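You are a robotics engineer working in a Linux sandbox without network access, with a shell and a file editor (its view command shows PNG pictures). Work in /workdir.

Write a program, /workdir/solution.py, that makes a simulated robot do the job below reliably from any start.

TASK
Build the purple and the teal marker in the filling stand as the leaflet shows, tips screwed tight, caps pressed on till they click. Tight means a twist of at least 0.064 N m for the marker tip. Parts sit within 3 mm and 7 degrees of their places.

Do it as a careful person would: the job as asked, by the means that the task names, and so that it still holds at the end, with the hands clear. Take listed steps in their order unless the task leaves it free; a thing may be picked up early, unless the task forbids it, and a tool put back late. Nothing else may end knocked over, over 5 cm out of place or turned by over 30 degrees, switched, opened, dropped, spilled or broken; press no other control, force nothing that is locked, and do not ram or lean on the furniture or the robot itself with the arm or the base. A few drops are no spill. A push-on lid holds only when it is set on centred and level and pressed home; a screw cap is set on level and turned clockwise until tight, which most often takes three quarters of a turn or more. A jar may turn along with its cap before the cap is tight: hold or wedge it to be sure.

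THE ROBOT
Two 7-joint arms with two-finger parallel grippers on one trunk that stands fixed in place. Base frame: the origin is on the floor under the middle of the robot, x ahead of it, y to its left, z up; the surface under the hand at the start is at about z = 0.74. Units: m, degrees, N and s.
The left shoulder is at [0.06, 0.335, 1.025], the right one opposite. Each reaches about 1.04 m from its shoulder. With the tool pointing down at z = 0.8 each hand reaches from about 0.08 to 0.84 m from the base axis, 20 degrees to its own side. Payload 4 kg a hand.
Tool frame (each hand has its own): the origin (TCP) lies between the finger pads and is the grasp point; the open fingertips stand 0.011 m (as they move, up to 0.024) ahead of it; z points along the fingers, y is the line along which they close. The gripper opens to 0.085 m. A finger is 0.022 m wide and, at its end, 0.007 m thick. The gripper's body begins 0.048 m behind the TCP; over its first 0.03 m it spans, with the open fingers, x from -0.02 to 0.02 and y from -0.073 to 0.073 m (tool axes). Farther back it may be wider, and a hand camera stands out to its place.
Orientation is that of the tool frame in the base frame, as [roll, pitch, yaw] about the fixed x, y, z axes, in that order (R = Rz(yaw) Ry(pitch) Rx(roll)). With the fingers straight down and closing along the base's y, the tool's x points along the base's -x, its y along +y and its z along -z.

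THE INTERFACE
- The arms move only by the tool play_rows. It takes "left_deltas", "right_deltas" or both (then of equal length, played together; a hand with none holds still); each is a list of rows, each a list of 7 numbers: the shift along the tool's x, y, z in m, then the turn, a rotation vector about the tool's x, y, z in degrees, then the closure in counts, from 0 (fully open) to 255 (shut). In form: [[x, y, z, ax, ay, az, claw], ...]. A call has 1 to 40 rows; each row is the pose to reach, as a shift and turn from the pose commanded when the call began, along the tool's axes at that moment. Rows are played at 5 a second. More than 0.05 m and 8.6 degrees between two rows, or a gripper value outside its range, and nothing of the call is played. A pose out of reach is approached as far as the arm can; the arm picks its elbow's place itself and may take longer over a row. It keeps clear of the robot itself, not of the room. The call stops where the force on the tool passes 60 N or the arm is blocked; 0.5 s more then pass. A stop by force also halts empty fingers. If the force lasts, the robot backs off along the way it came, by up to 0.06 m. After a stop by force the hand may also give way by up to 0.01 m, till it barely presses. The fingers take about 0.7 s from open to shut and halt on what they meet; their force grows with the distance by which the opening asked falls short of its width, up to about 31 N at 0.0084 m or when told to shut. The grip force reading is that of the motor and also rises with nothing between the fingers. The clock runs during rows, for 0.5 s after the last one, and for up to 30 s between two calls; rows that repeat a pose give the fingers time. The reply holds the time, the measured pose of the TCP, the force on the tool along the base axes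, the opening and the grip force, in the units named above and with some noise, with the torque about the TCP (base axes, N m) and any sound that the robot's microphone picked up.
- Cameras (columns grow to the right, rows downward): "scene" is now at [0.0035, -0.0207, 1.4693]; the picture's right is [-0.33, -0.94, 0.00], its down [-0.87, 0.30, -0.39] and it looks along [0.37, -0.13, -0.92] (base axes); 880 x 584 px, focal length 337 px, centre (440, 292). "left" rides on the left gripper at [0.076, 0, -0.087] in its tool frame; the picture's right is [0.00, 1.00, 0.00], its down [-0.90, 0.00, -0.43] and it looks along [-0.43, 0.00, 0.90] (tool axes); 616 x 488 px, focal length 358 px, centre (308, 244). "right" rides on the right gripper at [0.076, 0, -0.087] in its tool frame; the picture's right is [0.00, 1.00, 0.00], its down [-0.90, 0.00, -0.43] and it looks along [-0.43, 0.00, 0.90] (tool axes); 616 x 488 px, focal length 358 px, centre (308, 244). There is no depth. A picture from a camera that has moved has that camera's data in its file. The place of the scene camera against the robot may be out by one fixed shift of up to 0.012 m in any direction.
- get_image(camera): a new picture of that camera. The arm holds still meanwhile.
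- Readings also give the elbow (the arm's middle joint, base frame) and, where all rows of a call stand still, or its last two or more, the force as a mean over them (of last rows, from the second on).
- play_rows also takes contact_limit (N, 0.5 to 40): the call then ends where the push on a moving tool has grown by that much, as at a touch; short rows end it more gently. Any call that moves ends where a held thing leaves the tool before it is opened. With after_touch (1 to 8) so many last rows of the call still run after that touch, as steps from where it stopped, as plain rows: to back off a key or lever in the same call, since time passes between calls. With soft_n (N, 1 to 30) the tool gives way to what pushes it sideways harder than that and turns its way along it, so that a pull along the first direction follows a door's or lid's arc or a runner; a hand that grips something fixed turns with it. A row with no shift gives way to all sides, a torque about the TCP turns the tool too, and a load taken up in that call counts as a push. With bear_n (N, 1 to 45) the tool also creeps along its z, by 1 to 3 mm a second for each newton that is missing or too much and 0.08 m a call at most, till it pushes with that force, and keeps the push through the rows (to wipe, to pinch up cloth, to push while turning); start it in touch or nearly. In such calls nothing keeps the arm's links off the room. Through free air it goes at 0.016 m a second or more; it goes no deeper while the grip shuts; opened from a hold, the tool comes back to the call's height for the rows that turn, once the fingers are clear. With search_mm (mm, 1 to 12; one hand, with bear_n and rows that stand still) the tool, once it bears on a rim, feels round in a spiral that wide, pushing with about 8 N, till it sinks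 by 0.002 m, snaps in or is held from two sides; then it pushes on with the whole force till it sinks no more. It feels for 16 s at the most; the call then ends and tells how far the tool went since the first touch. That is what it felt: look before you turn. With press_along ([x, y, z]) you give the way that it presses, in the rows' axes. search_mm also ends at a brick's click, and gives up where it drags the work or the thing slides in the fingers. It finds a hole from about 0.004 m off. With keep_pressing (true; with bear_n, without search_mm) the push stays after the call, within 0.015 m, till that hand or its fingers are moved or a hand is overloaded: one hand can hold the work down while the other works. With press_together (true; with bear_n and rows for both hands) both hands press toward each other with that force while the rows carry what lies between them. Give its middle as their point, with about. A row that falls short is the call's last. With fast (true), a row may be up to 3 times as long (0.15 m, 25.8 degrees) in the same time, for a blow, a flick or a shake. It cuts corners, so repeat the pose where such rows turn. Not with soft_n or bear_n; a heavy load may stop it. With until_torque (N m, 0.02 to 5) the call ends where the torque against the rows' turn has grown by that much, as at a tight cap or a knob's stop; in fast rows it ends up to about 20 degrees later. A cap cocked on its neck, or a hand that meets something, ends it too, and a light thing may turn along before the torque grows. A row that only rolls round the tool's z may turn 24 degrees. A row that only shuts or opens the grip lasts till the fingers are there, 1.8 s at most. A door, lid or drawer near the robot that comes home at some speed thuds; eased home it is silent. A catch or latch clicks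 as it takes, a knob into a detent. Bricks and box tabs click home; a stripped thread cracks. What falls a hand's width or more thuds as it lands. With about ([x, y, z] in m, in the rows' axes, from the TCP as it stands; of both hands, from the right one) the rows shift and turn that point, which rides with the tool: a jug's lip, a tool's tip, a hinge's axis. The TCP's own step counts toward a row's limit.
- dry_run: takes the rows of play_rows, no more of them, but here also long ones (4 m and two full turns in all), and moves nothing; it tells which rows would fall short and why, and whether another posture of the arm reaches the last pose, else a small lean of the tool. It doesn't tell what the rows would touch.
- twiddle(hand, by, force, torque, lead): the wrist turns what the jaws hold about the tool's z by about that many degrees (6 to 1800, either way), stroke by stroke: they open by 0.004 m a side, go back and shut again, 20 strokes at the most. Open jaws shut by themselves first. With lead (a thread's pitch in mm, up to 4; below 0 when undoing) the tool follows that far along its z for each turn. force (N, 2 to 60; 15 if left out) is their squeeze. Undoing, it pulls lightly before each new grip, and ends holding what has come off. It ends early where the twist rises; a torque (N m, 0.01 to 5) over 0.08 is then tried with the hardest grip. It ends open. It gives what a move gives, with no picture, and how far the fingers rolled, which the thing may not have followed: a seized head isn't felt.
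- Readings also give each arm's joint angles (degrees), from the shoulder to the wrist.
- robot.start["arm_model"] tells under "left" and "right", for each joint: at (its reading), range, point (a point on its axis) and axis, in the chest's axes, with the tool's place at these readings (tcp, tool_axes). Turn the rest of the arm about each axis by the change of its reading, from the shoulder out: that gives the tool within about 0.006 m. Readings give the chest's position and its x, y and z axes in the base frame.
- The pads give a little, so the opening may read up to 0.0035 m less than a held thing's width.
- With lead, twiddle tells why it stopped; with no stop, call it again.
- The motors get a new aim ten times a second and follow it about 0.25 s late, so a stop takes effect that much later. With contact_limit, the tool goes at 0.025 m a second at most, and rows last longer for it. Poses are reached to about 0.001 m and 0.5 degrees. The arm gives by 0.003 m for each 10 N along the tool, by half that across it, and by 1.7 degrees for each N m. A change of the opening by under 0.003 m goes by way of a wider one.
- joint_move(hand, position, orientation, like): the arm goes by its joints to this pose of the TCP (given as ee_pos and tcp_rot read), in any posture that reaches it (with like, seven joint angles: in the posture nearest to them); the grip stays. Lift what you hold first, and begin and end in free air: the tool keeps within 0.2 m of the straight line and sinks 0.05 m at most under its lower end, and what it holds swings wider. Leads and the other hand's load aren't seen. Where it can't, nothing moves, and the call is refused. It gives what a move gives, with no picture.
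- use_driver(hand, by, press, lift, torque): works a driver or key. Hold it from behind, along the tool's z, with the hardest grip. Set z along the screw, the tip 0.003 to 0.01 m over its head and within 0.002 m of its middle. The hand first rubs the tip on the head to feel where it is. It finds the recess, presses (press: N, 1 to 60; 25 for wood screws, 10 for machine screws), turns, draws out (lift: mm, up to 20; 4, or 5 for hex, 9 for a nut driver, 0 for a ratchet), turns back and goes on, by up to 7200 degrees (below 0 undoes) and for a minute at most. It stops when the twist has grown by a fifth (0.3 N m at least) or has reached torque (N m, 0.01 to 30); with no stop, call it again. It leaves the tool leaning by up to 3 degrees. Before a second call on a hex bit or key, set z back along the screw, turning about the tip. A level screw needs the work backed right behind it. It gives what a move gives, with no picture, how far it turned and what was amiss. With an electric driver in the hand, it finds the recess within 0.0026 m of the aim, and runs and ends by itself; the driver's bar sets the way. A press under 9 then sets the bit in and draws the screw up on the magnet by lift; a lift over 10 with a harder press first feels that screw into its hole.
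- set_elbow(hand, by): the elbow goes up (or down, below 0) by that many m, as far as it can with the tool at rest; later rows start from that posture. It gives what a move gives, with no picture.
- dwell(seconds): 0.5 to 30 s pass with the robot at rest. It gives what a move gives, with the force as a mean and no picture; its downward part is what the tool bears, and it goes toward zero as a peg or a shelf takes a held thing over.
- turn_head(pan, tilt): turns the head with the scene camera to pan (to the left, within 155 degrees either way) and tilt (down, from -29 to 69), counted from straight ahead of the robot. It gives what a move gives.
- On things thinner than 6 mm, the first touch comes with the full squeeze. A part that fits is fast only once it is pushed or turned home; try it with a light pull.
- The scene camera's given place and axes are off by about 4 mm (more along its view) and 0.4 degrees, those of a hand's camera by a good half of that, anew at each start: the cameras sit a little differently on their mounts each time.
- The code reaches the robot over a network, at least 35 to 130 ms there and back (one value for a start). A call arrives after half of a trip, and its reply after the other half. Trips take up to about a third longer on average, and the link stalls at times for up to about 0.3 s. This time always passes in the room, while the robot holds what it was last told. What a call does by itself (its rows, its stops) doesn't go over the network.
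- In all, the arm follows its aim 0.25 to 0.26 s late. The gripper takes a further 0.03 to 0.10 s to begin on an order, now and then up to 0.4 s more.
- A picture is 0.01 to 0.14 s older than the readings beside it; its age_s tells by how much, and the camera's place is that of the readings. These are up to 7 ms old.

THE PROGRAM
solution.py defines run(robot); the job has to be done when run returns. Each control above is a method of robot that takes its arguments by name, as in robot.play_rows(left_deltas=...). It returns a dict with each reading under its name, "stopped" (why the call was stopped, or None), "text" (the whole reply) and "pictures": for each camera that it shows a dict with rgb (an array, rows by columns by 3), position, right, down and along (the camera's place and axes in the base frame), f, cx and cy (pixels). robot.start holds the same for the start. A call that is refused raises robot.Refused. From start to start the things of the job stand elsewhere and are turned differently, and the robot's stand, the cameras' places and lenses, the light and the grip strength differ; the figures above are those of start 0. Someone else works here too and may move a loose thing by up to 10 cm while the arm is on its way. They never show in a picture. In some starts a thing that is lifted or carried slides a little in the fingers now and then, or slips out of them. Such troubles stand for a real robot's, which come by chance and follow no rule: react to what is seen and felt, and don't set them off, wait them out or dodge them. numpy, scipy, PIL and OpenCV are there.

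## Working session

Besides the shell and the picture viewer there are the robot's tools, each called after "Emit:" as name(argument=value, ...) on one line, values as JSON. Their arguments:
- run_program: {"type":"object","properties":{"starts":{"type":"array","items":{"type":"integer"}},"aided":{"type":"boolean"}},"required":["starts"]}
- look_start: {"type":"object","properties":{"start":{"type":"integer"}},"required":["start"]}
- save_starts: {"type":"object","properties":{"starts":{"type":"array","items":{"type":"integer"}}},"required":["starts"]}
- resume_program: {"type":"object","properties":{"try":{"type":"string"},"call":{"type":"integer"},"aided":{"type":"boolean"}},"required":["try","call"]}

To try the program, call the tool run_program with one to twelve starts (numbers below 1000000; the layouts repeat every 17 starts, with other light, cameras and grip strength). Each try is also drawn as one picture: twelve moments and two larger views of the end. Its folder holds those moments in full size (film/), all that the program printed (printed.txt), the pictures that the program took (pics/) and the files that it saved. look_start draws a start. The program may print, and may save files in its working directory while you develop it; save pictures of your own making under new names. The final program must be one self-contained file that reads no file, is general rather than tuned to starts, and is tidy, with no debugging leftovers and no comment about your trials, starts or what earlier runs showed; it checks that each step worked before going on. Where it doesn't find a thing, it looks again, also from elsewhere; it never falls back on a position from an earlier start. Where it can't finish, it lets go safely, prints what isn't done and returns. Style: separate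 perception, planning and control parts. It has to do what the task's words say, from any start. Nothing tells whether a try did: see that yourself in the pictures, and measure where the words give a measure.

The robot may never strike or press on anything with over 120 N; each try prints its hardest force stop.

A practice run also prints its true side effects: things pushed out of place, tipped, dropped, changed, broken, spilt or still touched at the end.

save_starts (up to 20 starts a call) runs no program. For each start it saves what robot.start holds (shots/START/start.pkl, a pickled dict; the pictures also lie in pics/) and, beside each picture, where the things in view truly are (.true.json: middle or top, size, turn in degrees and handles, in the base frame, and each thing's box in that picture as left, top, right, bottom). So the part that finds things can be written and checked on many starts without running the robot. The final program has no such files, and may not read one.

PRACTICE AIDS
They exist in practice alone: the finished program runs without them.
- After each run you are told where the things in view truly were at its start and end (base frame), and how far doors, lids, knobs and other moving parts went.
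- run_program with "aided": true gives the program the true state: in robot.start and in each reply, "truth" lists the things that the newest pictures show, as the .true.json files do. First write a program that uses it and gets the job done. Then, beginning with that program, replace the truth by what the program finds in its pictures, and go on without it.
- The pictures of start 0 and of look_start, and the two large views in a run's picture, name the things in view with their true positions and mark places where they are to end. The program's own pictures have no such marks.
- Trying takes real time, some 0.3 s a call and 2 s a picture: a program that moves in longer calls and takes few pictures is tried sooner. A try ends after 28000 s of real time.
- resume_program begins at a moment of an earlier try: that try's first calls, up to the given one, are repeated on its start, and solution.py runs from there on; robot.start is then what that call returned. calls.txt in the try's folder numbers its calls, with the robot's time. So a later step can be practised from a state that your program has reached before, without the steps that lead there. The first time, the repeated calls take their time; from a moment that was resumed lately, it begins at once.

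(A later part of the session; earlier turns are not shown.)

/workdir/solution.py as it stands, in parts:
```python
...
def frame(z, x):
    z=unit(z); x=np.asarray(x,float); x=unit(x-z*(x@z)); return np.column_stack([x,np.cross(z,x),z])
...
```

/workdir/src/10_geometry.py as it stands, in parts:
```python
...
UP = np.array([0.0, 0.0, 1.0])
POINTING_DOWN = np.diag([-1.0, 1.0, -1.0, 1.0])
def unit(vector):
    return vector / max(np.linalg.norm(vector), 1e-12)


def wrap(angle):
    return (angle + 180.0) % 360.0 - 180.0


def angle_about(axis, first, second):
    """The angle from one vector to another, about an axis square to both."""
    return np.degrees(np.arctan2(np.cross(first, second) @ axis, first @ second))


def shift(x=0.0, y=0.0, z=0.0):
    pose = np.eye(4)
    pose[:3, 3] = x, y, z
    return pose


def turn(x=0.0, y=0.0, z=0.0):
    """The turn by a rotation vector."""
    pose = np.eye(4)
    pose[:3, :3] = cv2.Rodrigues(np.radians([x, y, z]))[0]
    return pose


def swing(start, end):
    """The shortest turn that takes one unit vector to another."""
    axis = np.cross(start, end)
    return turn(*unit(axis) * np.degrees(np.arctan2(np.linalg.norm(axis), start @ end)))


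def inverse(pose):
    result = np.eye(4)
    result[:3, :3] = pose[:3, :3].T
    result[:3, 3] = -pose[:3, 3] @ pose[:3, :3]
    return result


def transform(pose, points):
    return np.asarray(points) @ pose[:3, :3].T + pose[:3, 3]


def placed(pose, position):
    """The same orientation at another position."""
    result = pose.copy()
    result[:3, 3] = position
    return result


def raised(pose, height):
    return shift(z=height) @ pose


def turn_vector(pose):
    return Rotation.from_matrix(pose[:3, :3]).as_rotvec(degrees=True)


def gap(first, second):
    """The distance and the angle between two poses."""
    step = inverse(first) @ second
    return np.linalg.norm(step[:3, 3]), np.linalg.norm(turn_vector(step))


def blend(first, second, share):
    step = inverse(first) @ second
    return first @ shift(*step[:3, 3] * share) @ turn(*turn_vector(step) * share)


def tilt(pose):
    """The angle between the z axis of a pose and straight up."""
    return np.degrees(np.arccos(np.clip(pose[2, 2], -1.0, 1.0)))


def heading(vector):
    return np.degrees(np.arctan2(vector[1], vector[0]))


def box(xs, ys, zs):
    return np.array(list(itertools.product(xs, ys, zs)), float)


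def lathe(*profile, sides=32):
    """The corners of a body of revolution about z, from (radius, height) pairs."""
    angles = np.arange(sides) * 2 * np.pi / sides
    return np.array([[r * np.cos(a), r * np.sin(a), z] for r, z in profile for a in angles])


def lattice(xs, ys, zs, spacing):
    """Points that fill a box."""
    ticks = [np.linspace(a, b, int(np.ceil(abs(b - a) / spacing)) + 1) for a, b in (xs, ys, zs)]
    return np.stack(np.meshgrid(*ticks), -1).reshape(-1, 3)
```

View /workdir/work/a.png

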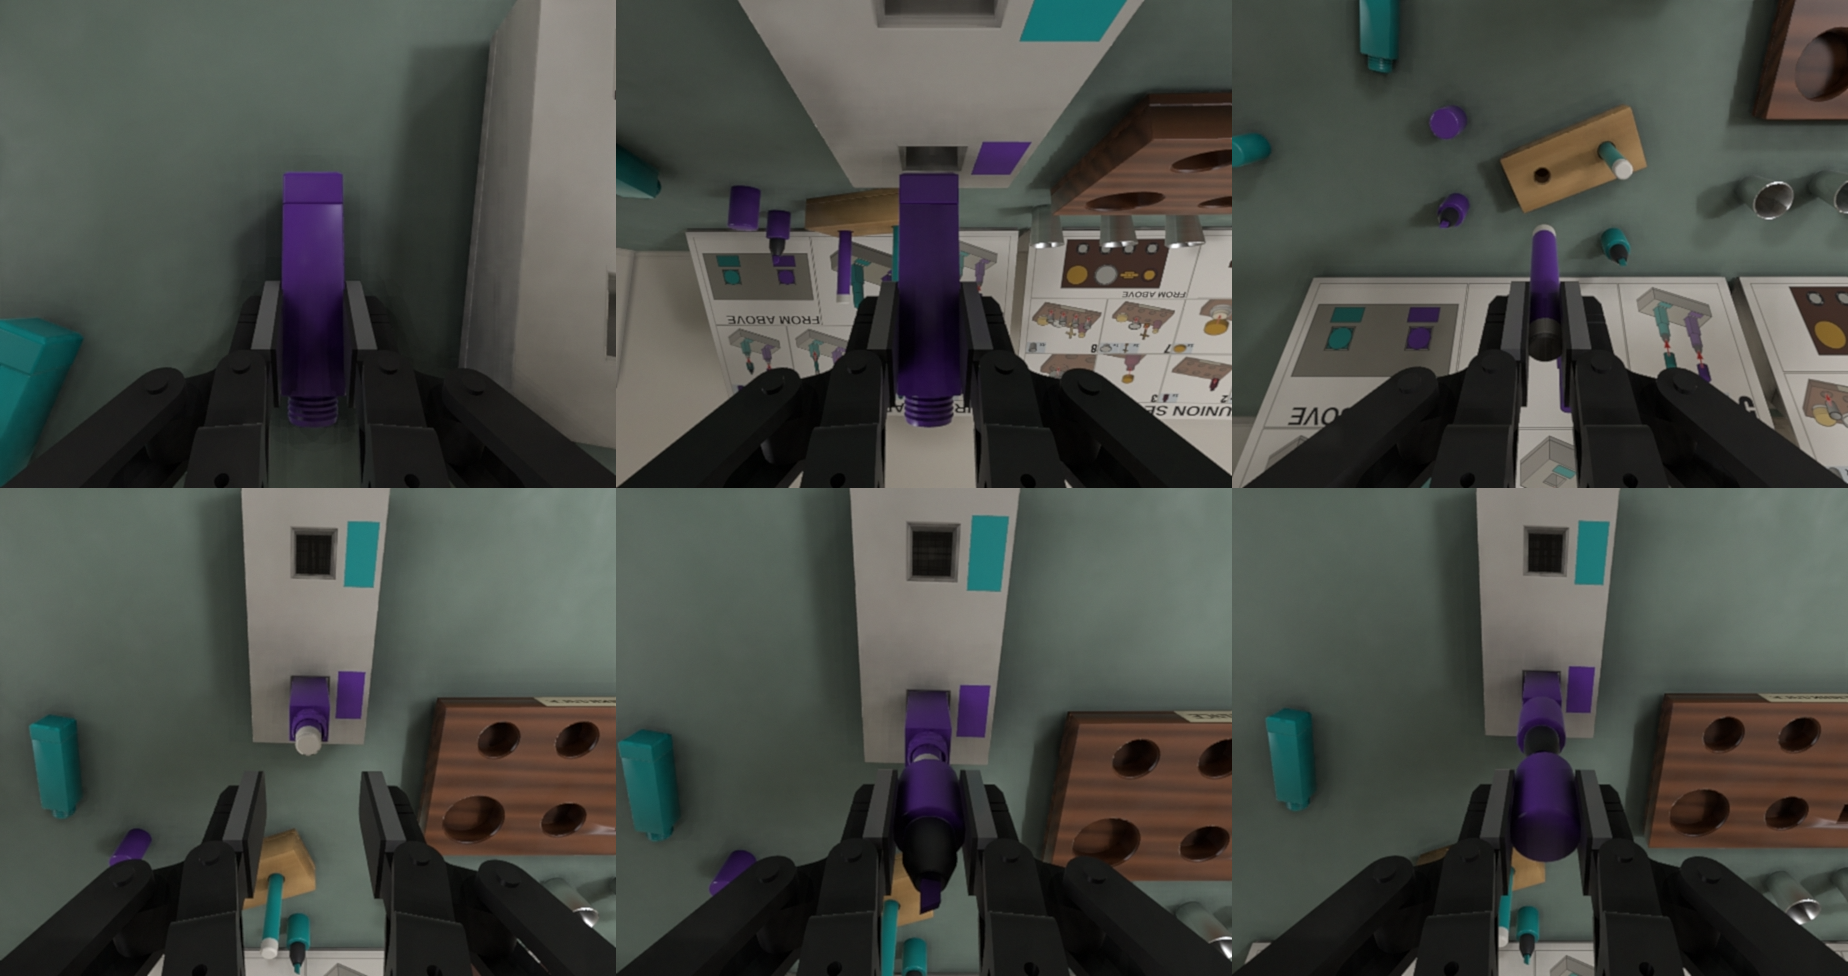

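```bash
cd /workdir; cat > src/20_models.py <<'E'


# ======================================================================================
# Models of the things and of the hand
# ======================================================================================

COLOURS = ("purple", "teal")
NOMINAL_TABLE = 0.74


@dataclass(frozen=True, eq=False)
class Kind:
    """A kind of part. Its frame lies in the middle of its foot, with z along its axis."""
    name: str
    width: float
    length: float
    seat: float        # height of its foot over the stand's top in the finished marker
    mouth: float       # height of the rim that it has to pass on its way there
    pieces: tuple      # convex pieces: (corners, whether the piece has the marker's colour)


BARREL = Kind("barrel", 0.021, 0.086, -0.030, 0.0, (
    (box((-0.0105, 0.0105), (-0.0105, 0.0105), (0.0, 0.076)), True),
    (lathe((0.0085, 0.076), (0.0085, 0.086)), True)))
CARTRIDGE = Kind("cartridge", 0.012, 0.088, -0.018, 0.056, (
    (lathe((0.006, 0.0), (0.006, 0.004)), False),
    (lathe((0.006, 0.004), (0.006, 0.080)), True),
    (lathe((0.006, 0.080), (0.006, 0.088)), False)))
TIP = Kind("tip", 0.023, 0.055, 0.0463, 0.056, (
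    (lathe((0.0115, 0.0), (0.0115, 0.027), (0.0105, 0.028)), True),
    (lathe((0.0085, 0.028), (0.0085, 0.036), (0.0038, 0.046), (0.0025, 0.055)), False)))
CAP = Kind("cap", 0.023, 0.033, 0.0745, 0.082, (
    (lathe((0.0115, 0.0), (0.0115, 0.032), (0.0105, 0.033)), True),))
BUILD_ORDER = (BARREL, CARTRIDGE, TIP, CAP)

# The stand's frame lies in the middle of its top, with x from the purple to the teal socket.
STAND_SIZE = (0.150, 0.075, 0.038)
SOCKET_X = {"purple": -0.040, "teal": 0.040}
PATCHES = {colour: box((x - 0.016, x + 0.016), (-0.034, -0.017), (0.0004,))
           for colour, x in SOCKET_X.items()}
BLOCK_SIZE = (0.110, 0.050, 0.028)
BLOCK_FLOOR = 0.006
BLOCK_PITCH = 0.056


@dataclass(eq=False)
class Part:
    kind: Kind
    colour: str
    pose: np.ndarray

    def __str__(self):
        return f"{self.colour} {self.kind.name}"

    def at(self, pose):
        return replace(self, pose=pose)

    def pieces(self):
        """Its convex pieces in the base frame, each with its colour or None."""
        return [(transform(self.pose, corners), self.colour if coloured else None)
                for corners, coloured in self.kind.pieces]

    def corners(self):
        return np.vstack([corners for corners, _ in self.pieces()])

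    def middle(self):
        return transform(self.pose, UP * self.kind.length / 2)


@dataclass(eq=False)
class Stand:
    pose: np.ndarray

    def at(self, pose):
        return Stand(pose)

    def pieces(self):
        return [(transform(self.pose, PATCHES[colour]), colour) for colour in COLOURS]

    def corners(self):
        x, y, z = STAND_SIZE
        return transform(self.pose, box((-x / 2, x / 2), (-y / 2, y / 2), (-z, 0.0)))

    def middle(self):
        return self.pose[:3, 3]

    def seat(self, kind, colour):
        """The pose of a part in the finished marker."""
        return self.pose @ shift(x=SOCKET_X[colour], z=kind.seat)


FULL_OPENING = 0.0853
PAD_HALF_WIDTH = 0.011
CAMERA_IN_TOOL = np.array([0.076, 0.0, -0.087])
CAMERA_AXIS = np.array([-0.431, 0.0, 0.902])
WRIST_BEHIND_TCP = 0.31


def fingertip_reach(opening):
    """How far the fingertips stand ahead of the TCP."""
    return np.sqrt(0.0575 ** 2 - (opening / 2 - 0.0057) ** 2) - 0.033


def finger_boxes(opening):
    """The pads and their links, as (x, y, z) ranges in the tool frame."""
    tip, inner = fingertip_reach(opening), opening / 2
    one_side = [((-0.011, 0.011), (inner, inner + 0.007), (tip - 0.018, tip)),
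                ((-0.011, 0.011), (inner, inner + 0.013), (tip - 0.038, tip - 0.018)),
                ((-0.019, 0.019), (inner, inner + 0.021), (tip - 0.046, tip - 0.037)),
                ((-0.019, 0.019), (inner, inner + 0.033), (-0.048, tip - 0.045)),
                ((-0.020, 0.020), (0.006, 0.073), (-0.078, -0.048))]
    return one_side + [(xs, (-ys[1], -ys[0]), zs) for xs, ys, zs in one_side]


HAND_BODY = np.vstack([
    lattice((-0.038, 0.038), (-0.066, 0.066), (-0.100, -0.076), 0.012),
    lattice((0.055, 0.097), (-0.020, 0.020), (-0.108, -0.066), 0.010),
    lattice((-0.078, -0.035), (-0.022, 0.022), (-0.125, -0.085), 0.012),
    lattice((0.040, 0.088), (-0.048, 0.048), (-0.178, -0.132), 0.016),
    lathe(*[(0.047, -z) for z in np.arange(0.10, 0.37, 0.02)], sides=16)])


def hand_points(opening):
    """Points all over the hand and the wrist, in the tool frame."""
    fingers = [lattice(*ranges, 0.006 if ranges[0][1] < 0.015 else 0.011)
               for ranges in finger_boxes(opening)]
    return np.vstack(fingers + [HAND_BODY])
E
cat > src/41_paths.py <<'E'


# ======================================================================================
# Planning: what the arms reach, and their ways from pose to pose
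# ======================================================================================

SIDE_SIGN = {"left": 1.0, "right": -1.0}
UPPER_ARM, FOREARM = 0.4208, 0.3143
MAX_STRETCH = 0.715
CRUISE_HEIGHT = 0.17       # of the lowest point of hand and load over the table


def shoulder(side):
    return np.array([0.06, SIDE_SIGN[side] * 0.335, 1.025])


def wrist(tool):
    return tool[:3, 3] - WRIST_BEHIND_TCP * tool[:3, 2]


@dataclass
class Posture:
    """How an arm stands at a tool pose when its elbow is up."""
    stretch: float     # from shoulder to wrist
    twist: float       # of the forearm
    bend: float        # of the wrist
    roll: float        # of the hand

    @classmethod
    def at(cls, side, tool):
        reach = wrist(tool) - shoulder(side)
        stretch, way = np.linalg.norm(reach), unit(reach)
        along = min((UPPER_ARM ** 2 - FOREARM ** 2 + stretch ** 2) / (2 * stretch), UPPER_ARM - 1e-4)
        elbow = along * way + np.sqrt(UPPER_ARM ** 2 - along ** 2) * unit(UP - way * way[2])
        forearm, pointing = unit(reach - elbow), tool[:3, 2]
        hinge = unit(np.cross(forearm, pointing))
        return cls(stretch, angle_about(forearm, unit(np.cross(elbow, forearm)), hinge),
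                   np.degrees(np.arccos(np.clip(forearm @ pointing, -1.0, 1.0))),
                   angle_about(-pointing, hinge, -tool[:3, 1]))

    def possible(self):
        return (0.30 < self.stretch <= MAX_STRETCH and abs(self.twist) < 115
                and 22 < self.bend < 112 and abs(self.roll) < 152)

    def strain(self):
        """Zero for an easy posture, about one near a limit."""
        return (max(self.stretch - 0.67, 0) / 0.045 + max(abs(self.twist) - 60, 0) / 55
                + max(40 - self.bend, self.bend - 95, 0) / 18 + max(abs(self.roll) - 110, 0) / 42)


def drawn_in(side, tool):
    """The pose, moved level toward the shoulder as far as it takes to be in reach."""
    def fits(pose):
        posture = Posture.at(side, pose)
        return posture.stretch <= MAX_STRETCH + 0.005 and posture.bend <= 114

    inward = unit((shoulder(side) - wrist(tool)) * [1, 1, 0])
    for distance in np.arange(0.0, 0.15, 0.004):
        pose = shift(*inward * distance) @ tool
        if fits(pose):
            break
    return pose


def tool_pose(position, yaw, pointing=-UP):
    """The tool pointing a given way. At yaw 0 the camera is on the robot's side of the hand."""
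    return placed(swing(-UP, pointing) @ turn(z=yaw) @ POINTING_DOWN, position)


def tool_yaw(tool):
    return heading((swing(tool[:3, 2], -UP) @ tool)[:3, 0] * -1)


def straight(start, goal, step=0.03, angle=8.0):
    """Evenly spaced poses after the start, up to the goal."""
    distance, rotation = gap(start, goal)
    count = int(max(np.ceil(distance / step), np.ceil(rotation / angle), 1))
    return [blend(start, goal, (i + 1) / count) for i in range(count)]


def cruise(side, start, goal, roll, points, floor):
    """Poses from over the start to over the goal that keep the points (tool frame) over the
    floor height and turn the hand the way that its wrist allows. None if there is no such way."""
    yaw = tool_yaw(start)
    short = wrap(tool_yaw(goal) - yaw)
    for yaw_change, via_upright in itertools.product(
            (short, short - np.copysign(360, short)), (0.0, 4.0)):
        count = int(max(np.linalg.norm(goal[:2, 3] - start[:2, 3]) / 0.04, abs(yaw_change) / 7,
                        (tilt(start @ POINTING_DOWN) + tilt(goal @ POINTING_DOWN)) / 8)) + 1
        poses = []
        for share in np.linspace(0, 1, count + 1):
            pointing = unit((1 - share) * start[:3, 2] + share * goal[:3, 2]
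                            - via_upright * share * (1 - share) * UP)
            poses.append(tool_pose((1 - share) * start[:3, 3] + share * goal[:3, 3],
                                   yaw + share * yaw_change, pointing))
        height = floor - min((points @ pose[2, :3]).min() for pose in poses)
        poses = [drawn_in(side, raised(pose, max(height - pose[2, 3], 0.0))) for pose in poses]
        postures = [Posture.at(side, pose) for pose in poses]
        rolls = np.unwrap([posture.roll for posture in postures], period=360)
        rolls += 360 * np.round((roll - rolls[0]) / 360)
        if abs(rolls[-1]) < 175 and np.abs(rolls).max() < max(175, abs(rolls[0]) + 5) and all(
                posture.bend > 12 and abs(posture.twist) < 140 and posture.stretch > 0.27
                for posture in postures[1:]):
            return poses
    return None
E
cat > src/50_arm.py <<'E'


# ======================================================================================
# Control: one arm
# ======================================================================================

class Trouble(Exception):
    """A step did not go as planned."""


class Arm:
    """Moves one hand to poses in the base frame and takes its pictures."""

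    def __init__(self, robot, side):
        self.robot, self.side = robot, side
        self.camera = Camera()
        self.claw = 0.0
        self.read(robot.start)
        self.aim = self.pose

    def read(self, reply):
        self.reply = reply
        self.pose = shift(*reply[f"{self.side}_ee_pos"])
        self.pose[:3, :3] = Rotation.from_euler(
            "xyz", reply[f"{self.side}_tcp_rot"], degrees=True).as_matrix()
        self.opening = reply[f"{self.side}_opening"]
        self.roll = -SIDE_SIGN[self.side] * reply[f"{self.side}_joint angles"][6]
        return reply

    def rows(self, poses):
        steps = [inverse(self.aim) @ pose for pose in poses]
        return {f"{self.side}_deltas": [
            [*step[:3, 3].tolist(), *turn_vector(step).tolist(), self.claw] for step in steps]}

    def play(self, poses, **options):
        """Plays one call. Returns whether it ran to its end."""
        reply = self.read(self.robot.play_rows(**self.rows(poses), **options))
        distance, angle = gap(self.pose, poses[-1])
        arrived = not reply["stopped"] and distance < 0.006 and angle < 3
        self.aim = poses[-1] if arrived and "bear_n" not in options else self.pose
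        return arrived

    def follow(self, poses):
        """Goes through the poses in free air, in as few calls as it can."""
        dense, last = [], self.aim
        for pose in poses:
            dense += straight(last, pose, 0.045)
            last = pose
        while dense:
            count = 1
            while count < min(len(dense), 39) and gap(self.aim, dense[count])[1] < 160:
                count += 1
            leg, dense = dense[:count], dense[count:]
            if not self.play(leg if dense else leg + leg[-1:]):
                raise Trouble(f"the {self.side} arm stopped short: {self.reply['stopped']}")
        self.aim = blend(self.aim, self.pose, 0.3)

    def set_opening(self, opening):
        self.claw = float(np.clip(255 * (1 - opening / FULL_OPENING), 0, 255))

    def look(self):
        picture = self.robot.get_image(camera=self.side)["pictures"][self.side]
        return View(picture, self.camera, self.pose, self.opening)
E
mkdir -p dev; cat > dev/rec.py <<'E'


# ---- development only ----
import pickle as _pk, time as _tm, traceback as _tb
class _Rec:
    def __init__(s, robot):
        s._r = robot; s.start = robot.start; s.Refused = robot.Refused; s.log = [('start', {}, s._slim(robot.start))]; s.last = robot.start; s.truth = {}
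    def _slim(s, r):
        r = dict(r); r['pictures'] = {c: {k: v for k, v in p.items() if k != 'rgb'} for c, p in r.get('pictures', {}).items()}; return r
    def __getattr__(s, name):
        f = getattr(s._r, name)
        def call(**k):
            r = f(**k); s.log.append((name, k, s._slim(r)))
            if 'time' in r: s.last = r
            extra = [l for l in r['text'].split('\n') if not l.startswith(('left_', 'right_', 'time', 'chest', 'head pan', 'left joints allow', 'right joints allow'))]
            side = 'left' if 'left_deltas' in k or k.get('hand') == 'left' else 'right'
            if name not in ('get_image', 'dry_run'):
                print('  #%d %s t=%s' % (len(s.log) - 1, name, r.get('time')), side[0], len(k.get(side + '_deltas', [])), {a: b for a, b in k.items() if 'deltas' not in a} or '', r[side + '_ee_pos'], r[side + '_tcp_rot'], 'F', r[side + '_contact_force'], 'w', r[side + '_opening'], 'J', [round(j) for j in r[side + '_joint angles']], r['stopped'] or '', extra or '')
            elif name == 'dry_run':
                if 'every row' not in r['text']: print('  #%d dry' % (len(s.log) - 1), r['text'][:300])
            else: print('  #%d picture' % (len(s.log) - 1), k['camera'])
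            return r
        return call
    def save(s): _pk.dump(s.log, open('log.pkl', 'wb'))
_run = run
def run(robot):
    r = _Rec(robot)
    try: _run(r)
    except Exception: print(_tb.format_exc())
    finally: r.save()
E
cat > dev/survey.py <<'E'
class Camera: pass
class View:
    def __init__(s,*a): pass
def overhead(x,y,yaw,h=0.40):
    t=turn(z=yaw)@turn(y=25.5)@POINTING_DOWN
    return placed(t,np.array([x,y,0.74+h])-t[:3,:3]@CAMERA_IN_TOOL)
def go(arm,goal):
    c=cruise(arm.side,arm.aim,goal,arm.roll,hand_points(0.085),0.91)
    print('go',Posture.at(arm.side,goal),Posture.at(arm.side,goal).possible(),c is not None)
    if c is not None: arm.follow(c+[drawn_in(arm.side,goal)])
def run(robot):
    L,R=Arm(robot,'left'),Arm(robot,'right')
    go(L,tool_pose([0.30,0.52,1.08],90))
    for x,y,yaw in [(0.45,-0.10,-90),(0.58,0.14,-90),(0.62,0.06,180),(0.62,-0.24,180),(0.40,-0.22,180),(0.40,0.08,180)]:
        go(R,overhead(x,y,yaw)); R.look()
    st=[t for t in robot.start['truth'] if t['name']=='filling stand'][0]
    c=np.array(st['centre']); az=heading(c-shoulder('right'))
    for roll,off,h in [(-90,0.03,0.93),(-10,-0.05,0.97),(60,0.05,0.93),(130,0.0,0.95)]:
        yaw=az-180+roll
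        t=tool_pose([0,0,0],yaw); ray=t[:3,:3]@CAMERA_AXIS; cam=t[:3,:3]@CAMERA_IN_TOOL
        p=np.array([c[0],c[1],0.778])+t[:3,1]*off-ray*(h+cam[2]-0.778)/-ray[2]-cam
        go(R,placed(t,p)); R.look()
E
cat src/10_geometry.py src/20_models.py src/41_paths.py src/50_arm.py dev/survey.py dev/rec.py > solution.py; python3 -c "
exec(open('solution.py').read())
for x,y,yaw in [(0.45,-0.10,-90),(0.58,0.14,-90),(0.62,0.06,180),(0.62,-0.24,180),(0.40,-0.22,180),(0.40,0.08,180)]:
    t=overhead(x,y,yaw); print(t[:3,3].round(3),t[:3,:3]@CAMERA_AXIS,Posture.at('right',t),tool_yaw(t))
print(Posture.at('left',tool_pose([0.30,0.52,1.08],90)),Posture.at('left',tool_pose([0.5,0.17,1.03],0)),len(hand_points(0.04)))
"
```

```text
[ 0.45  -0.131  1.029] [ 4.24492115e-20 -6.93248234e-04 -9.99682209e-01] Posture(stretch=np.float64(0.4872997546158228), twist=np.float64(27.900299337114213), bend=np.float64(64.8761035493061), roll=np.float64(91.36013687847425)) -90.0
[0.58  0.109 1.029] [ 4.24492115e-20 -6.93248234e-04 -9.99682209e-01] Posture(stretch=np.float64(0.6686948720254988), twist=np.float64(22.621246857479214), bend=np.float64(73.95886043795136), roll=np.float64(63.089811481039426)) -90.0
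[0.589 0.06  1.029] [-6.93248234e-04  8.48984230e-20 -9.99682209e-01] Posture(stretch=np.float64(0.6267142525261378), twist=np.float64(-20.02284856155647), bend=np.float64(62.70198190973131), roll=np.float64(-51.52832640837464)) 180.0
[ 0.589 -0.24   1.029] [-6.93248234e-04  8.48984230e-20 -9.99682209e-01] Posture(stretch=np.float64(0.49575271488857786), twist=np.float64(-8.507177516218317), bend=np.float64(42.83266205762704), roll=np.float64(-18.49550017487864)) 180.0
[ 0.369 -0.22   1.029] [-6.93248234e-04  8.48984230e-20 -9.99682209e-01] Posture(stretch=np.float64(0.3526966898723106), twist=np.float64(-19.34961117544221), bend=np.float64(45.43301291516035), roll=np.float64(-44.45956647812818)) 180.0
[0.369 0.08  1.029] [-6.93248234e-04  8.48984230e-20 -9.99682209e-01] Posture(stretch=np.float64(0.532348527796297), twist=np.float64(-26.633839369957453), bend=np.float64(62.200321346400884), roll=np.float64(-78.07226083017076)) 180.0
Posture(stretch=np.float64(0.47439435072521696), twist=np.float64(-7.977708058426495e-16), bend=np.float64(79.78235397078996), roll=np.float64(-127.6262336386698)) Posture(stretch=np.float64(0.5657296173968622), twist=np.float64(-1.8648588713509707e-15), bend=np.float64(76.66586516621932), roll=np.float64(-159.44395478041653)) 1925
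```

Emit:
run_program(starts=[1,2,3,4,5,6,7,8,9,10,11,12], aided=true)

```text
start 1: the program ran to its end; ended at 36 s after 21 calls; force stops 0; side effects: none; picture: runs/012_start1/film.png
truly, at the start (base frame, m): filling stand middle [0.456, 0.106, 0.759], turned 5.0 degrees; marker barrel middle [0.52, -0.045, 0.751], turned -107.0 degrees; ink cartridge middle [0.652, 0.016, 0.79], turned -94.0 degrees; marker barrel middle [0.558, -0.172, 0.751], turned -127.0 degrees; ink cartridge middle [0.656, 0.072, 0.79], turned -94.0 degrees; marker tip middle [0.509, 0.013, 0.767], turned 67.0 degrees; marker cap middle [0.692, -0.092, 0.756], turned 74.0 degrees; marker tip middle [0.379, -0.078, 0.767], turned 112.0 degrees; marker cap middle [0.738, -0.05, 0.756], turned 130.0 degrees; communion board middle [0.55, 0.295, 0.752], turned -90.0 degrees; communion cup middle [0.675, 0.25, 0.759], turned -90.0 degrees; communion cup middle [0.68, 0.315, 0.759], turned -90.0 degrees; communion cup middle [0.68, 0.185, 0.759], turned -90.0 degrees; communion cup middle [0.675, 0.38, 0.759], turned -90.0 degrees; flask cap middle [0.515, 0.485, 0.748], turned 90.0 degrees; juice flask middle [0.605, 0.485, 0.779], turned -90.0 degrees
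truly, at the end (base frame, m): filling stand middle [0.456, 0.106, 0.759], turned 5.0 degrees; marker barrel middle [0.52, -0.045, 0.751], turned -107.0 degrees; ink cartridge middle [0.652, 0.016, 0.79], turned -94.0 degrees; marker barrel middle [0.558, -0.172, 0.751], turned -127.0 degrees; ink cartridge middle [0.656, 0.072, 0.79], turned -94.0 degrees; marker tip middle [0.509, 0.013, 0.767], turned 67.0 degrees; marker cap middle [0.692, -0.092, 0.756], turned 74.0 degrees; marker tip middle [0.379, -0.078, 0.767], turned 112.0 degrees; marker cap middle [0.738, -0.05, 0.756], turned 130.0 degrees; communion board middle [0.55, 0.295, 0.752], turned -90.0 degrees; cartridge block middle [0.654, 0.044, 0.754], turned -94.0 degrees; communion cup middle [0.68, 0.185, 0.759], turned -90.0 degrees; communion cup middle [0.675, 0.25, 0.759], turned -90.0 degrees; communion cup middle [0.68, 0.315, 0.759], turned -90.0 degrees; flask cap middle [0.515, 0.485, 0.748], turned 90.0 degrees; communion cup middle [0.675, 0.38, 0.759], turned -90.0 degrees
2832640837464)) True True
  #6 play_rows t=14.1 r 16  [0.5882, 0.0597, 1.0285] [-179.9, -25.6, -0.2] F [0.4, 0.7, 0.1] w 0.0853 J [56, 36, 23, 66, 3, 60, -41]  
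  #7 picture right
go Posture(stretch=np.float64(0.49575271488857786), twist=np.float64(-8.507177516218317), bend=np.float64(42.83266205762704), roll=np.float64(-18.49550017487864)) True True
  #8 play_rows t=16.9 r 11  [0.5895, -0.2392, 1.0298] [-179.8, -25.6, -0.2] F [-0.4, -0.3, -0.6] w 0.0853 J [28, 16, 21, 97, -2, 42, -9]  
  #9 picture right
go Posture(stretch=np.float64(0.3526966898723106), twist=np.float64(-19.34961117544221), bend=np.float64(45.43301291516035), roll=np.float64(-44.45956647812818)) True True
  #10 play_rows t=19.6 r 10  [0.3701, -0.2201, 1.0283] [-179.9, -25.6, -0.2] F [0.2, 0.0, 0.2] w 0.0853 J [46, -11, 12, 126, 23, 46, -47]  
  #11 picture right
go Posture(stretch=np.float64(0.532348527796297), twist=np.float64(-26.633839369957453), bend=np.float64(62.200321346400884), roll=np.float64(-78.07226083017076)) True True
  #12 play_rows t=22.4 r 11  [0.367, 0.0799, 1.028] [-179.9, -25.6, -0.2] F [-0.1, 0.2, -0.3] w 0.0853 J [64, 21, -5, 90, 29, 62, -80]  
  #13 picture right
go Posture(stretch=np.float64(0.6035885212929613), twist=np.float64(-1.0985470124373935e-15), bend=np.float64(69.7941030012741), roll=np.float64(-86.11627589298215)) True True
  #14 play_rows t=26.0 r 15  [0.4645, 0.0578, 0.9296] [179.8, 0.1, -41.8] F [-0.3, 0.4, 0.0] w 0.0853 J [43, 40, -2, 71, 1, 70, -86]  
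  #15 picture right
go Posture(stretch=np.float64(0.7066165578175543), twist=np.float64(1.3966823238094923e-14), bend=np.float64(92.57003365644056), roll=np.float64(-13.417856433433133)) True True
  #16 play_rows t=29.7 r 15  [0.4698, 0.1806, 0.969] [179.8, 0.2, 38.1] F [0.4, -0.4, -0.9] w 0.0853 J [47, 55, -16, 34, 14, 92, -18]  
  #17 picture right
go Posture(stretch=np.float64(0.6895306674554498), twist=np.float64(5.130100762457082e-15), bend=np.float64(84.56054870984246), roll=np.float64(59.29311491616992)) True True
  #18 play_rows t=32.9 r 13  [0.4905, 0.1583, 0.9302] [-179.9, 0.1, 108.1] F [0.5, 0.1, 0.3] w 0.0853 J [40, 56, -28, 42, 23, 86, 50]  
  #19 picture right
go Posture(stretch=np.float64(0.6102568779575477), twist=np.float64(-2.9306116244303673e-15), bend=np.float64(72.7105393676036), roll=np.float64(126.27554508981078)) True True
  #20 play_rows t=36.2 r 13  [0.4085, 0.107, 0.9507] [179.9, -0.2, 178.0] F [0.4, -1.2, 0.7] w 0.0853 J [29, 46, -46, 68, 32, 78, 105]  
  #21 picture right

start 2: the program ran to its end; ended at 36 s after 21 calls; force stops 0; side effects: none; picture: runs/012_start2/film.png
truly, at the start (base frame, m): filling stand middle [0.504, 0.04, 0.759], turned -6.0 degrees; marker barrel middle [0.526, -0.044, 0.751], turned -81.0 degrees; ink cartridge middle [0.681, 0.06, 0.79], turned -88.0 degrees; marker barrel middle [0.46, -0.121, 0.751], turned -82.0 degrees; ink cartridge middle [0.679, 0.116, 0.79], turned -88.0 degrees; marker tip middle [0.656, -0.111, 0.767], turned -176.0 degrees; marker cap middle [0.639, -0.239, 0.756], turned -171.0 degrees; marker tip middle [0.571, -0.143, 0.767], turned -4.0 degrees; marker cap middle [0.647, -0.042, 0.756], turned -36.0 degrees; communion board middle [0.55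, 0.295, 0.752], turned -90.0 degrees; communion cup middle [0.68, 0.185, 0.759], turned -90.0 degrees; cartridge block middle [0.68, 0.088, 0.754], turned -88.0 degrees; communion cup middle [0.675, 0.25, 0.759], turned -90.0 degrees; communion cup middle [0.68, 0.315, 0.759], turned -90.0 degrees
truly, at the end (base frame, m): filling stand middle [0.504, 0.04, 0.759], turned -6.0 degrees; marker barrel middle [0.526, -0.044, 0.751], turned -81.0 degrees; ink cartridge middle [0.681, 0.06, 0.79], turned -88.0 degrees; marker barrel middle [0.46, -0.121, 0.751], turned -82.0 degrees; ink cartridge middle [0.679, 0.116, 0.79], turned -88.0 degrees; marker tip middle [0.656, -0.111, 0.767], turned -176.0 degrees; marker cap middle [0.639, -0.239, 0.756], turned -171.0 degrees; marker tip middle [0.571, -0.143, 0.767], turned -4.0 degrees; marker cap middle [0.647, -0.042, 0.756], turned -36.0 degrees; cartridge block middle [0.68, 0.088, 0.754], turned -88.0 degrees; communion cup middle [0.68, 0.185, 0.759], turned -90.0 degrees; communion board middle [0.55, 0.295, 0.752], turned -90.0 degrees; communion cup middle [0.675, 0.25, 0.759], turned -90.0 degrees; flask cap middle [0.515, 0.485, 0.748], turned 90.0 degrees; communion cup middle [0.68, 0.315, 0.759], turned -90.0 degrees; marker leaflet middle [0.864, -0.037, 0.873], turned -89.0 degrees
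.float64(-51.52832640837464)) True True
  #6 play_rows t=14.3 r 16  [0.5888, 0.0596, 1.03] [179.9, -25.4, -0.1] F [-0.2, -0.8, 0.1] w 0.0853 J [42, 36, -4, 64, 23, 63, -53]  
  #7 picture right
go Posture(stretch=np.float64(0.49575271488857786), twist=np.float64(-8.507177516218317), bend=np.float64(42.83266205762704), roll=np.float64(-18.49550017487864)) True True
  #8 play_rows t=17.2 r 11  [0.5889, -0.2399, 1.0289] [179.9, -25.4, -0.1] F [0.5, 0.2, -0.6] w 0.0853 J [9, 16, -5, 96, 11, 43, -20]  
  #9 picture right
go Posture(stretch=np.float64(0.3526966898723106), twist=np.float64(-19.34961117544221), bend=np.float64(45.43301291516035), roll=np.float64(-44.45956647812818)) True True
  #10 play_rows t=19.9 r 10  [0.3686, -0.2197, 1.0277] [179.9, -25.4, -0.1] F [0.7, 0.1, -0.4] w 0.0853 J [16, -11, -12, 125, 14, 44, -38]  
  #11 picture right
go Posture(stretch=np.float64(0.532348527796297), twist=np.float64(-26.633839369957453), bend=np.float64(62.200321346400884), roll=np.float64(-78.07226083017076)) True True
  #12 play_rows t=22.8 r 11  [0.3681, 0.0806, 1.029] [179.9, -25.4, -0.1] F [0.3, -0.3, -0.3] w 0.0853 J [45, 25, -32, 88, 40, 68, -89]  
  #13 picture right
go Posture(stretch=np.float64(0.5928532409691848), twist=np.float64(0.0), bend=np.float64(68.40656299011738), roll=np.float64(-86.03528121333689)) True True
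  #14 play_rows t=25.8 r 11  [0.5058, -0.009, 0.9302] [-179.8, 0.2, -49.8] F [-0.2, 1.0, -0.1] w 0.0853 J [22, 40, -25, 74, 17, 69, -98]  
  #15 picture right
go Posture(stretch=np.float64(0.695894411607814), twist=np.float64(-6.096279510274441e-15), bend=np.float64(89.63419219375605), roll=np.float64(-13.47868831685594)) True True
  #16 play_rows t=29.5 r 15  [0.5285, 0.1125, 0.9706] [179.8, -0.2, 30.3] F [-0.7, 0.3, 0.2] w 0.0853 J [33, 56, -39, 39, 31, 92, -25]  
  #17 picture right
go Posture(stretch=np.float64(0.6785848737134322), twist=np.float64(-4.3535960101486824e-15), bend=np.float64(82.10669846891683), roll=np.float64(59.28045083512948)) True True
  #18 play_rows t=32.8 r 13  [0.5459, 0.0865, 0.9312] [179.9, 0.0, 100.4] F [-0.3, -1.1, 0.1] w 0.0853 J [25, 59, -50, 46, 41, 88, 42]  
  #19 picture right
go Posture(stretch=np.float64(0.5996544094130218), twist=np.float64(-5.809876866579248e-15), bend=np.float64(71.33972845588818), roll=np.float64(126.19775374356324)) True True
  #20 play_rows t=36.1 r 13  [0.4571, 0.0484, 0.9505] [179.8, 0.1, 170.2] F [0.6, -0.3, -0.5] w 0.0853 J [14, 53, -68, 71, 48, 85, 94]  
  #21 picture right

start 3: the program ran to its end; ended at 37 s after 21 calls; force stops 0; side effects: none; picture: runs/012_start3/film.png
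truly, at the start (base frame, m): filling stand middle [0.516, 0.06, 0.759], turned -58.0 degrees; marker barrel middle [0.635, -0.074, 0.751], turned -83.0 degrees; ink cartridge middle [0.686, 0.054, 0.79], turned -69.0 degrees; marker barrel middle [0.609, -0.159, 0.751], turned -123.0 degrees; ink cartridge middle [0.666, 0.106, 0.79], turned -69.0 degrees; marker tip middle [0.449, -0.096, 0.767], turned -88.0 degrees; marker cap middle [0.765, -0.093, 0.756], turned 100.0 degrees; marker tip middle [0.56, -0.067, 0.767], turned 158.0 degrees; marker cap middle [0.659, -0.251, 0.756], turned 55.0 degrees; communion board middle [0.6, 0.295, 0.752], turned -90.0 degrees; cartridge block middle [0.676, 0.08, 0.754], turned -69.0 degrees; communion cup middle [0.725, 0.25, 0.759], turned -90.0 degrees; communion cup middle [0.73, 0.185, 0.759], turned -90.0 degrees; communion cup middle [0.73, 0.315, 0.759], turned -90.0 degrees; communion cup middle [0.725, 0.38, 0.759], turned -90.0 degrees; flask cap middle [0.565, 0.485, 0.748], turned 90.0 degrees
truly, at the end (base frame, m): filling stand middle [0.516, 0.06, 0.759], turned -58.0 degrees; marker barrel middle [0.635, -0.074, 0.751], turned -83.0 degrees; ink cartridge middle [0.686, 0.054, 0.79], turned -69.0 degrees; marker barrel middle [0.609, -0.159, 0.751], turned -123.0 degrees; ink cartridge middle [0.666, 0.106, 0.79], turned -69.0 degrees; marker tip middle [0.449, -0.096, 0.767], turned -88.0 degrees; marker cap middle [0.765, -0.093, 0.756], turned 100.0 degrees; marker tip middle [0.56, -0.067, 0.767], turned 158.0 degrees; marker cap middle [0.659, -0.251, 0.756], turned 55.0 degrees; cartridge block middle [0.676, 0.08, 0.754], turned -69.0 degrees; communion board middle [0.6, 0.295, 0.752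], turned -90.0 degrees; communion cup middle [0.73, 0.185, 0.759], turned -90.0 degrees; communion cup middle [0.725, 0.25, 0.759], turned -90.0 degrees; communion cup middle [0.73, 0.315, 0.759], turned -90.0 degrees; flask cap middle [0.565, 0.485, 0.748], turned 90.0 degrees; communion cup middle [0.725, 0.38, 0.759], turned -90.0 degrees
1), roll=np.float64(-51.52832640837464)) True True
  #6 play_rows t=14.2 r 16  [0.5888, 0.0596, 1.0291] [-179.8, -25.3, 0.1] F [0.2, -0.8, 0.6] w 0.085 J [47, 36, 6, 65, 16, 62, -48]  
  #7 picture right
go Posture(stretch=np.float64(0.49575271488857786), twist=np.float64(-8.507177516218317), bend=np.float64(42.83266205762704), roll=np.float64(-18.49550017487864)) True True
  #8 play_rows t=17.1 r 11  [0.5883, -0.2396, 1.0303] [180.0, -25.4, 0.1] F [0.5, -0.4, -0.1] w 0.085 J [16, 16, 4, 97, 6, 43, -16]  
  #9 picture right
go Posture(stretch=np.float64(0.3526966898723106), twist=np.float64(-19.34961117544221), bend=np.float64(45.43301291516035), roll=np.float64(-44.45956647812818)) True True
  #10 play_rows t=19.9 r 10  [0.3663, -0.2203, 1.0284] [-180.0, -25.6, 0.0] F [-0.2, 0.1, 0.1] w 0.085 J [26, -11, -5, 126, 17, 44, -41]  
  #11 picture right
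go Posture(stretch=np.float64(0.532348527796297), twist=np.float64(-26.633839369957453), bend=np.float64(62.200321346400884), roll=np.float64(-78.07226083017076)) True True
  #12 play_rows t=22.8 r 11  [0.37, 0.0807, 1.0265] [-180.0, -25.6, 0.0] F [-0.3, -0.4, -0.4] w 0.085 J [50, 23, -25, 89, 38, 66, -86]  
  #13 picture right
go Posture(stretch=np.float64(0.6134719085820551), twist=np.float64(4.894497451593881e-15), bend=np.float64(71.13247658516823), roll=np.float64(-86.18779460342219)) True True
  #14 play_rows t=25.6 r 11  [0.5213, 0.0088, 0.9296] [179.9, 0.1, -49.0] F [0.0, 0.5, 0.8] w 0.085 J [28, 42, -17, 68, 12, 72, -93]  
  #15 picture right
go Posture(stretch=np.float64(0.7164845732179983), twist=np.float64(9.512504060297144e-15), bend=np.float64(95.86176168901903), roll=np.float64(-13.363838085985279)) False True
  #16 play_rows t=29.4 r 15  [0.5403, 0.1331, 0.9693] [179.7, -0.2, 30.9] F [0.2, 0.1, 0.5] w 0.085 J [38, 59, -28, 28, 25, 96, -20]  
  #17 picture right
go Posture(stretch=np.float64(0.6995984861134802), twist=np.float64(-1.9193582855208364e-14), bend=np.float64(87.11383352625825), roll=np.float64(59.304357680296555)) True True
  #18 play_rows t=32.9 r 14  [0.5573, 0.1067, 0.9304] [179.8, -0.1, 100.9] F [-0.5, -0.2, 0.5] w 0.085 J [31, 60, -39, 38, 33, 89, 47]  
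  #19 picture right
go Posture(stretch=np.float64(0.6200220644347535), twist=np.float64(0.0), bend=np.float64(74.03839635409722), roll=np.float64(126.34423089920783)) True True
  #20 play_rows t=36.4 r 14  [0.4675, 0.0673, 0.9501] [179.8, 0.2, 170.7] F [-0.8, 0.0, 0.5] w 0.085 J [20, 50, -56, 66, 40, 82, 101]  
  #21 picture right

start 4: the program ran to its end; ended at 36 s after 21 calls; force stops 0; side effects: none; picture: runs/012_start4/film.png
truly, at the start (base frame, m): filling stand middle [0.51, 0.057, 0.759], turned -102.0 degrees; marker barrel middle [0.467, -0.067, 0.751], turned -92.0 degrees; ink cartridge middle [0.634, -0.051, 0.79], turned -93.0 degrees; marker barrel middle [0.557, -0.121, 0.751], turned -109.0 degrees; ink cartridge middle [0.637, 0.004, 0.79], turned -93.0 degrees; marker tip middle [0.674, -0.218, 0.767], turned -133.0 degrees; marker cap middle [0.365, -0.103, 0.756], turned -14.0 degrees; marker tip middle [0.546, -0.181, 0.767], turned 73.0 degrees; marker cap middle [0.714, -0.061, 0.756], turned 129.0 degrees; communion board middle [0.55, 0.295, 0.752], turned -90.0 degrees; cartridge block middle [0.635, -0.024, 0.754], turned -93.0 degrees; communion cup middle [0.675, 0.25, 0.759], turned -90.0 degrees; communion cup middle [0.68, 0.185, 0.759], turned -90.0 degrees; communion cup middle [0.68, 0.315, 0.759], turned -90.0 degrees
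truly, at the end (base frame, m): filling stand middle [0.51, 0.057, 0.759], turned -102.0 degrees; marker barrel middle [0.467, -0.067, 0.751], turned -92.0 degrees; ink cartridge middle [0.634, -0.051, 0.79], turned -93.0 degrees; marker barrel middle [0.557, -0.121, 0.751], turned -109.0 degrees; ink cartridge middle [0.637, 0.004, 0.79], turned -93.0 degrees; marker tip middle [0.674, -0.218, 0.767], turned -133.0 degrees; marker cap middle [0.365, -0.103, 0.756], turned -14.0 degrees; marker tip middle [0.546, -0.181, 0.767], turned 73.0 degrees; marker cap middle [0.714, -0.061, 0.756], turned 129.0 degrees; cartridge block middle [0.635, -0.024, 0.754], turned -93.0 degrees; communion cup middle [0.68, 0.185, 0.759], turned -90.0 degrees; communion board middle [0.55, 0.295, 0.752], turned -90.0 degrees; communion cup middle [0.675, 0.25, 0.759], turned -90.0 degrees; communion cup middle [0.68, 0.315, 0.759], turned -90.0 degrees; flask cap middle [0.515, 0.485, 0.748], turned 90.0 degrees; communion cup middle [0.675, 0.38, 0.759], turned -90.0 degrees
t64(-51.52832640837464)) True True
  #6 play_rows t=14.2 r 16  [0.5886, 0.0616, 1.03] [180.0, -25.6, 0.0] F [0.4, 0.0, -0.3] w 0.0852 J [51, 36, 13, 65, 10, 61, -45]  
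  #7 picture right
go Posture(stretch=np.float64(0.49575271488857786), twist=np.float64(-8.507177516218317), bend=np.float64(42.83266205762704), roll=np.float64(-18.49550017487864)) True True
  #8 play_rows t=17.1 r 11  [0.5903, -0.2398, 1.0292] [180.0, -25.6, 0.1] F [0.1, -0.5, 0.3] w 0.0852 J [21, 16, 11, 97, 2, 42, -13]  
  #9 picture right
go Posture(stretch=np.float64(0.3526966898723106), twist=np.float64(-19.34961117544221), bend=np.float64(45.43301291516035), roll=np.float64(-44.45956647812818)) True True
  #10 play_rows t=19.8 r 10  [0.3673, -0.2192, 1.0272] [180.0, -25.6, 0.1] F [0.3, -1.3, 0.6] w 0.0852 J [33, -11, 1, 126, 19, 45, -44]  
  #11 picture right
go Posture(stretch=np.float64(0.532348527796297), twist=np.float64(-26.633839369957453), bend=np.float64(62.200321346400884), roll=np.float64(-78.07226083017076)) True True
  #12 play_rows t=22.6 r 11  [0.3704, 0.0807, 1.0295] [179.9, -25.4, 0.0] F [0.0, -0.6, -0.2] w 0.0852 J [56, 22, -15, 88, 33, 64, -82]  
  #13 picture right
go Posture(stretch=np.float64(0.6074048110569572), twist=np.float64(3.801201307395618e-15), bend=np.float64(70.30362383729108), roll=np.float64(-86.14422728550423)) True True
  #14 play_rows t=25.4 r 10  [0.513, 0.0094, 0.9305] [180.0, 0.1, -49.1] F [0.4, 0.7, 0.8] w 0.0852 J [33, 40, -8, 70, 5, 70, -89]  
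  #15 picture right
go Posture(stretch=np.float64(0.7104272656157166), twist=np.float64(-7.519829143896085e-15), bend=np.float64(93.75526968143589), roll=np.float64(-13.39677866651883)) True True
  #16 play_rows t=29.1 r 15  [0.5338, 0.1284, 0.9698] [-180.0, 0.1, 30.9] F [0.1, 0.6, 0.0] w 0.0852 J [39, 57, -22, 32, 18, 94, -19]  
  #17 picture right
go Posture(stretch=np.float64(0.6934192032557808), twist=np.float64(-5.711423562898786e-15), bend=np.float64(85.50725822726868), roll=np.float64(59.29750212201232)) True True
  #18 play_rows t=32.6 r 14  [0.552, 0.1045, 0.93] [180.0, 0.0, 101.0] F [-0.6, -0.3, -0.2] w 0.0852 J [32, 58, -34, 40, 28, 88, 48]  
  #19 picture right
go Posture(stretch=np.float64(0.6140270749278568), twist=np.float64(-9.184625632972925e-16), bend=np.float64(73.21540852358346), roll=np.float64(126.30238979379654)) True True
  #20 play_rows t=36.1 r 14  [0.4634, 0.0644, 0.9494] [-180.0, -0.1, 170.9] F [-0.3, 0.1, 0.0] w 0.0852 J [21, 48, -51, 67, 36, 80, 103]  
  #21 picture right

start 5: the program ran to its end; ended at 37 s after 21 calls; force stops 0; side effects: none; picture: runs/012_start5/film.png
truly, at the start (base frame, m): filling stand middle [0.53, 0.051, 0.759], turned 102.0 degrees; marker barrel middle [0.532, -0.06, 0.751], turned -94.0 degrees; ink cartridge middle [0.637, -0.026, 0.79], turned -89.0 degrees; marker barrel middle [0.637, -0.147, 0.751], turned -83.0 degrees; ink cartridge middle [0.636, 0.03, 0.79], turned -89.0 degrees; marker tip middle [0.678, 0.135, 0.767], turned -54.0 degrees; marker cap middle [0.709, -0.007, 0.756], turned 38.0 degrees; marker tip middle [0.502, -0.123, 0.767], turned -35.0 degrees; marker cap middle [0.496, -0.176, 0.756], turned 10.0 degrees; communion board middle [0.55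, 0.295, 0.752], turned -90.0 degrees; cartridge block middle [0.636, 0.002, 0.754], turned -89.0 degrees; communion cup middle [0.68, 0.185, 0.759], turned -90.0 degrees; communion cup middle [0.675, 0.25, 0.759], turned -90.0 degrees; communion cup middle [0.68, 0.315, 0.759], turned -90.0 degrees; communion cup middle [0.675, 0.38, 0.759], turned -90.0 degrees; flask cap middle [0.515, 0.485, 0.748], turned 90.0 degrees
truly, at the end (base frame, m): filling stand middle [0.53, 0.051, 0.759], turned 102.0 degrees; marker barrel middle [0.532, -0.06, 0.751], turned -94.0 degrees; ink cartridge middle [0.637, -0.026, 0.79], turned -89.0 degrees; marker barrel middle [0.637, -0.147, 0.751], turned -83.0 degrees; ink cartridge middle [0.636, 0.03, 0.79], turned -89.0 degrees; marker tip middle [0.678, 0.135, 0.767], turned -54.0 degrees; marker cap middle [0.709, -0.007, 0.756], turned 38.0 degrees; marker tip middle [0.502, -0.123, 0.767], turned -35.0 degrees; marker cap middle [0.496, -0.176, 0.756], turned 10.0 degrees; cartridge block middle [0.636, 0.002, 0.754], turned -89.0 degrees; communion cup middle [0.68, 0.185, 0.759], turned -90.0 degrees; communion board middle [0.55, 0.295, 0.752], turned -90.0 degrees; communion cup middle [0.675, 0.25, 0.759], turned -90.0 degrees; communion cup middle [0.68, 0.315, 0.759], turned -90.0 degrees; flask cap middle [0.515, 0.485, 0.748], turned 90.0 degrees; marker leaflet middle [0.863, -0.054, 0.873], turned -88.0 degrees
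73131), roll=np.float64(-51.52832640837464)) True True
  #6 play_rows t=14.3 r 16  [0.5892, 0.0601, 1.0294] [179.9, -25.3, 0.0] F [0.4, 0.4, -0.3] w 0.0851 J [52, 36, 14, 65, 10, 61, -45]  
  #7 picture right
go Posture(stretch=np.float64(0.49575271488857786), twist=np.float64(-8.507177516218317), bend=np.float64(42.83266205762704), roll=np.float64(-18.49550017487864)) True True
  #8 play_rows t=17.2 r 11  [0.5877, -0.2402, 1.0291] [179.9, -25.5, 0.1] F [0.2, 0.1, -1.3] w 0.0851 J [22, 16, 12, 97, 2, 42, -12]  
  #9 picture right
go Posture(stretch=np.float64(0.3526966898723106), twist=np.float64(-19.34961117544221), bend=np.float64(45.43301291516035), roll=np.float64(-44.45956647812818)) True True
  #10 play_rows t=19.9 r 10  [0.3693, -0.2206, 1.0287] [179.9, -25.5, 0.2] F [0.1, -0.2, 0.6] w 0.0851 J [33, -11, 2, 125, 19, 45, -43]  
  #11 picture right
go Posture(stretch=np.float64(0.532348527796297), twist=np.float64(-26.633839369957453), bend=np.float64(62.200321346400884), roll=np.float64(-78.07226083017076)) True True
  #12 play_rows t=22.9 r 11  [0.3699, 0.0799, 1.0281] [179.9, -25.5, 0.2] F [0.6, 0.2, -0.8] w 0.0851 J [57, 22, -14, 89, 33, 64, -82]  
  #13 picture right
go Posture(stretch=np.float64(0.6180524615661204), twist=np.float64(0.0), bend=np.float64(71.7743766649787), roll=np.float64(-86.2200010212391)) True True
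  #14 play_rows t=25.8 r 11  [0.531, 0.0027, 0.93] [179.9, 0.0, -50.3] F [0.4, 0.0, 0.0] w 0.0851 J [32, 42, -7, 67, 5, 72, -89]  
  #15 picture right
go Posture(stretch=np.float64(0.7210570275165029), twist=np.float64(3.928201016607544e-14), bend=np.float64(97.70808666552207), roll=np.float64(-13.339418853817664)) False True
  #16 play_rows t=29.5 r 15  [0.5525, 0.1198, 0.9696] [-180.0, 0.1, 29.0] F [0.5, -0.6, -0.4] w 0.0851 J [38, 59, -20, 27, 17, 96, -18]  
  #17 picture right
go Posture(stretch=np.float64(0.7042616326399246), twist=np.float64(1.3626122828985454e-14), bend=np.float64(88.42703896533811), roll=np.float64(59.30943914289877)) True True
  #18 play_rows t=33.1 r 14  [0.5735, 0.0967, 0.9308] [-180.0, 0.0, 99.4] F [-0.6, 0.9, 0.0] w 0.0851 J [32, 60, -31, 34, 26, 90, 51]  
  #19 picture right
go Posture(stretch=np.float64(0.62454910664817), twist=np.float64(1.6809663003342353e-15), bend=np.float64(74.67720455611548), roll=np.float64(126.37516027570368)) True True
  #20 play_rows t=36.5 r 13  [0.4834, 0.0597, 0.9497] [179.8, 0.0, 169.4] F [0.7, -0.3, -0.3] w 0.0851 J [21, 48, -48, 64, 34, 80, 105]  
  #21 picture right

start 6: the program ran to its end; ended at 35 s after 21 calls; force stops 0; side effects: none; picture: runs/012_start6/film.png
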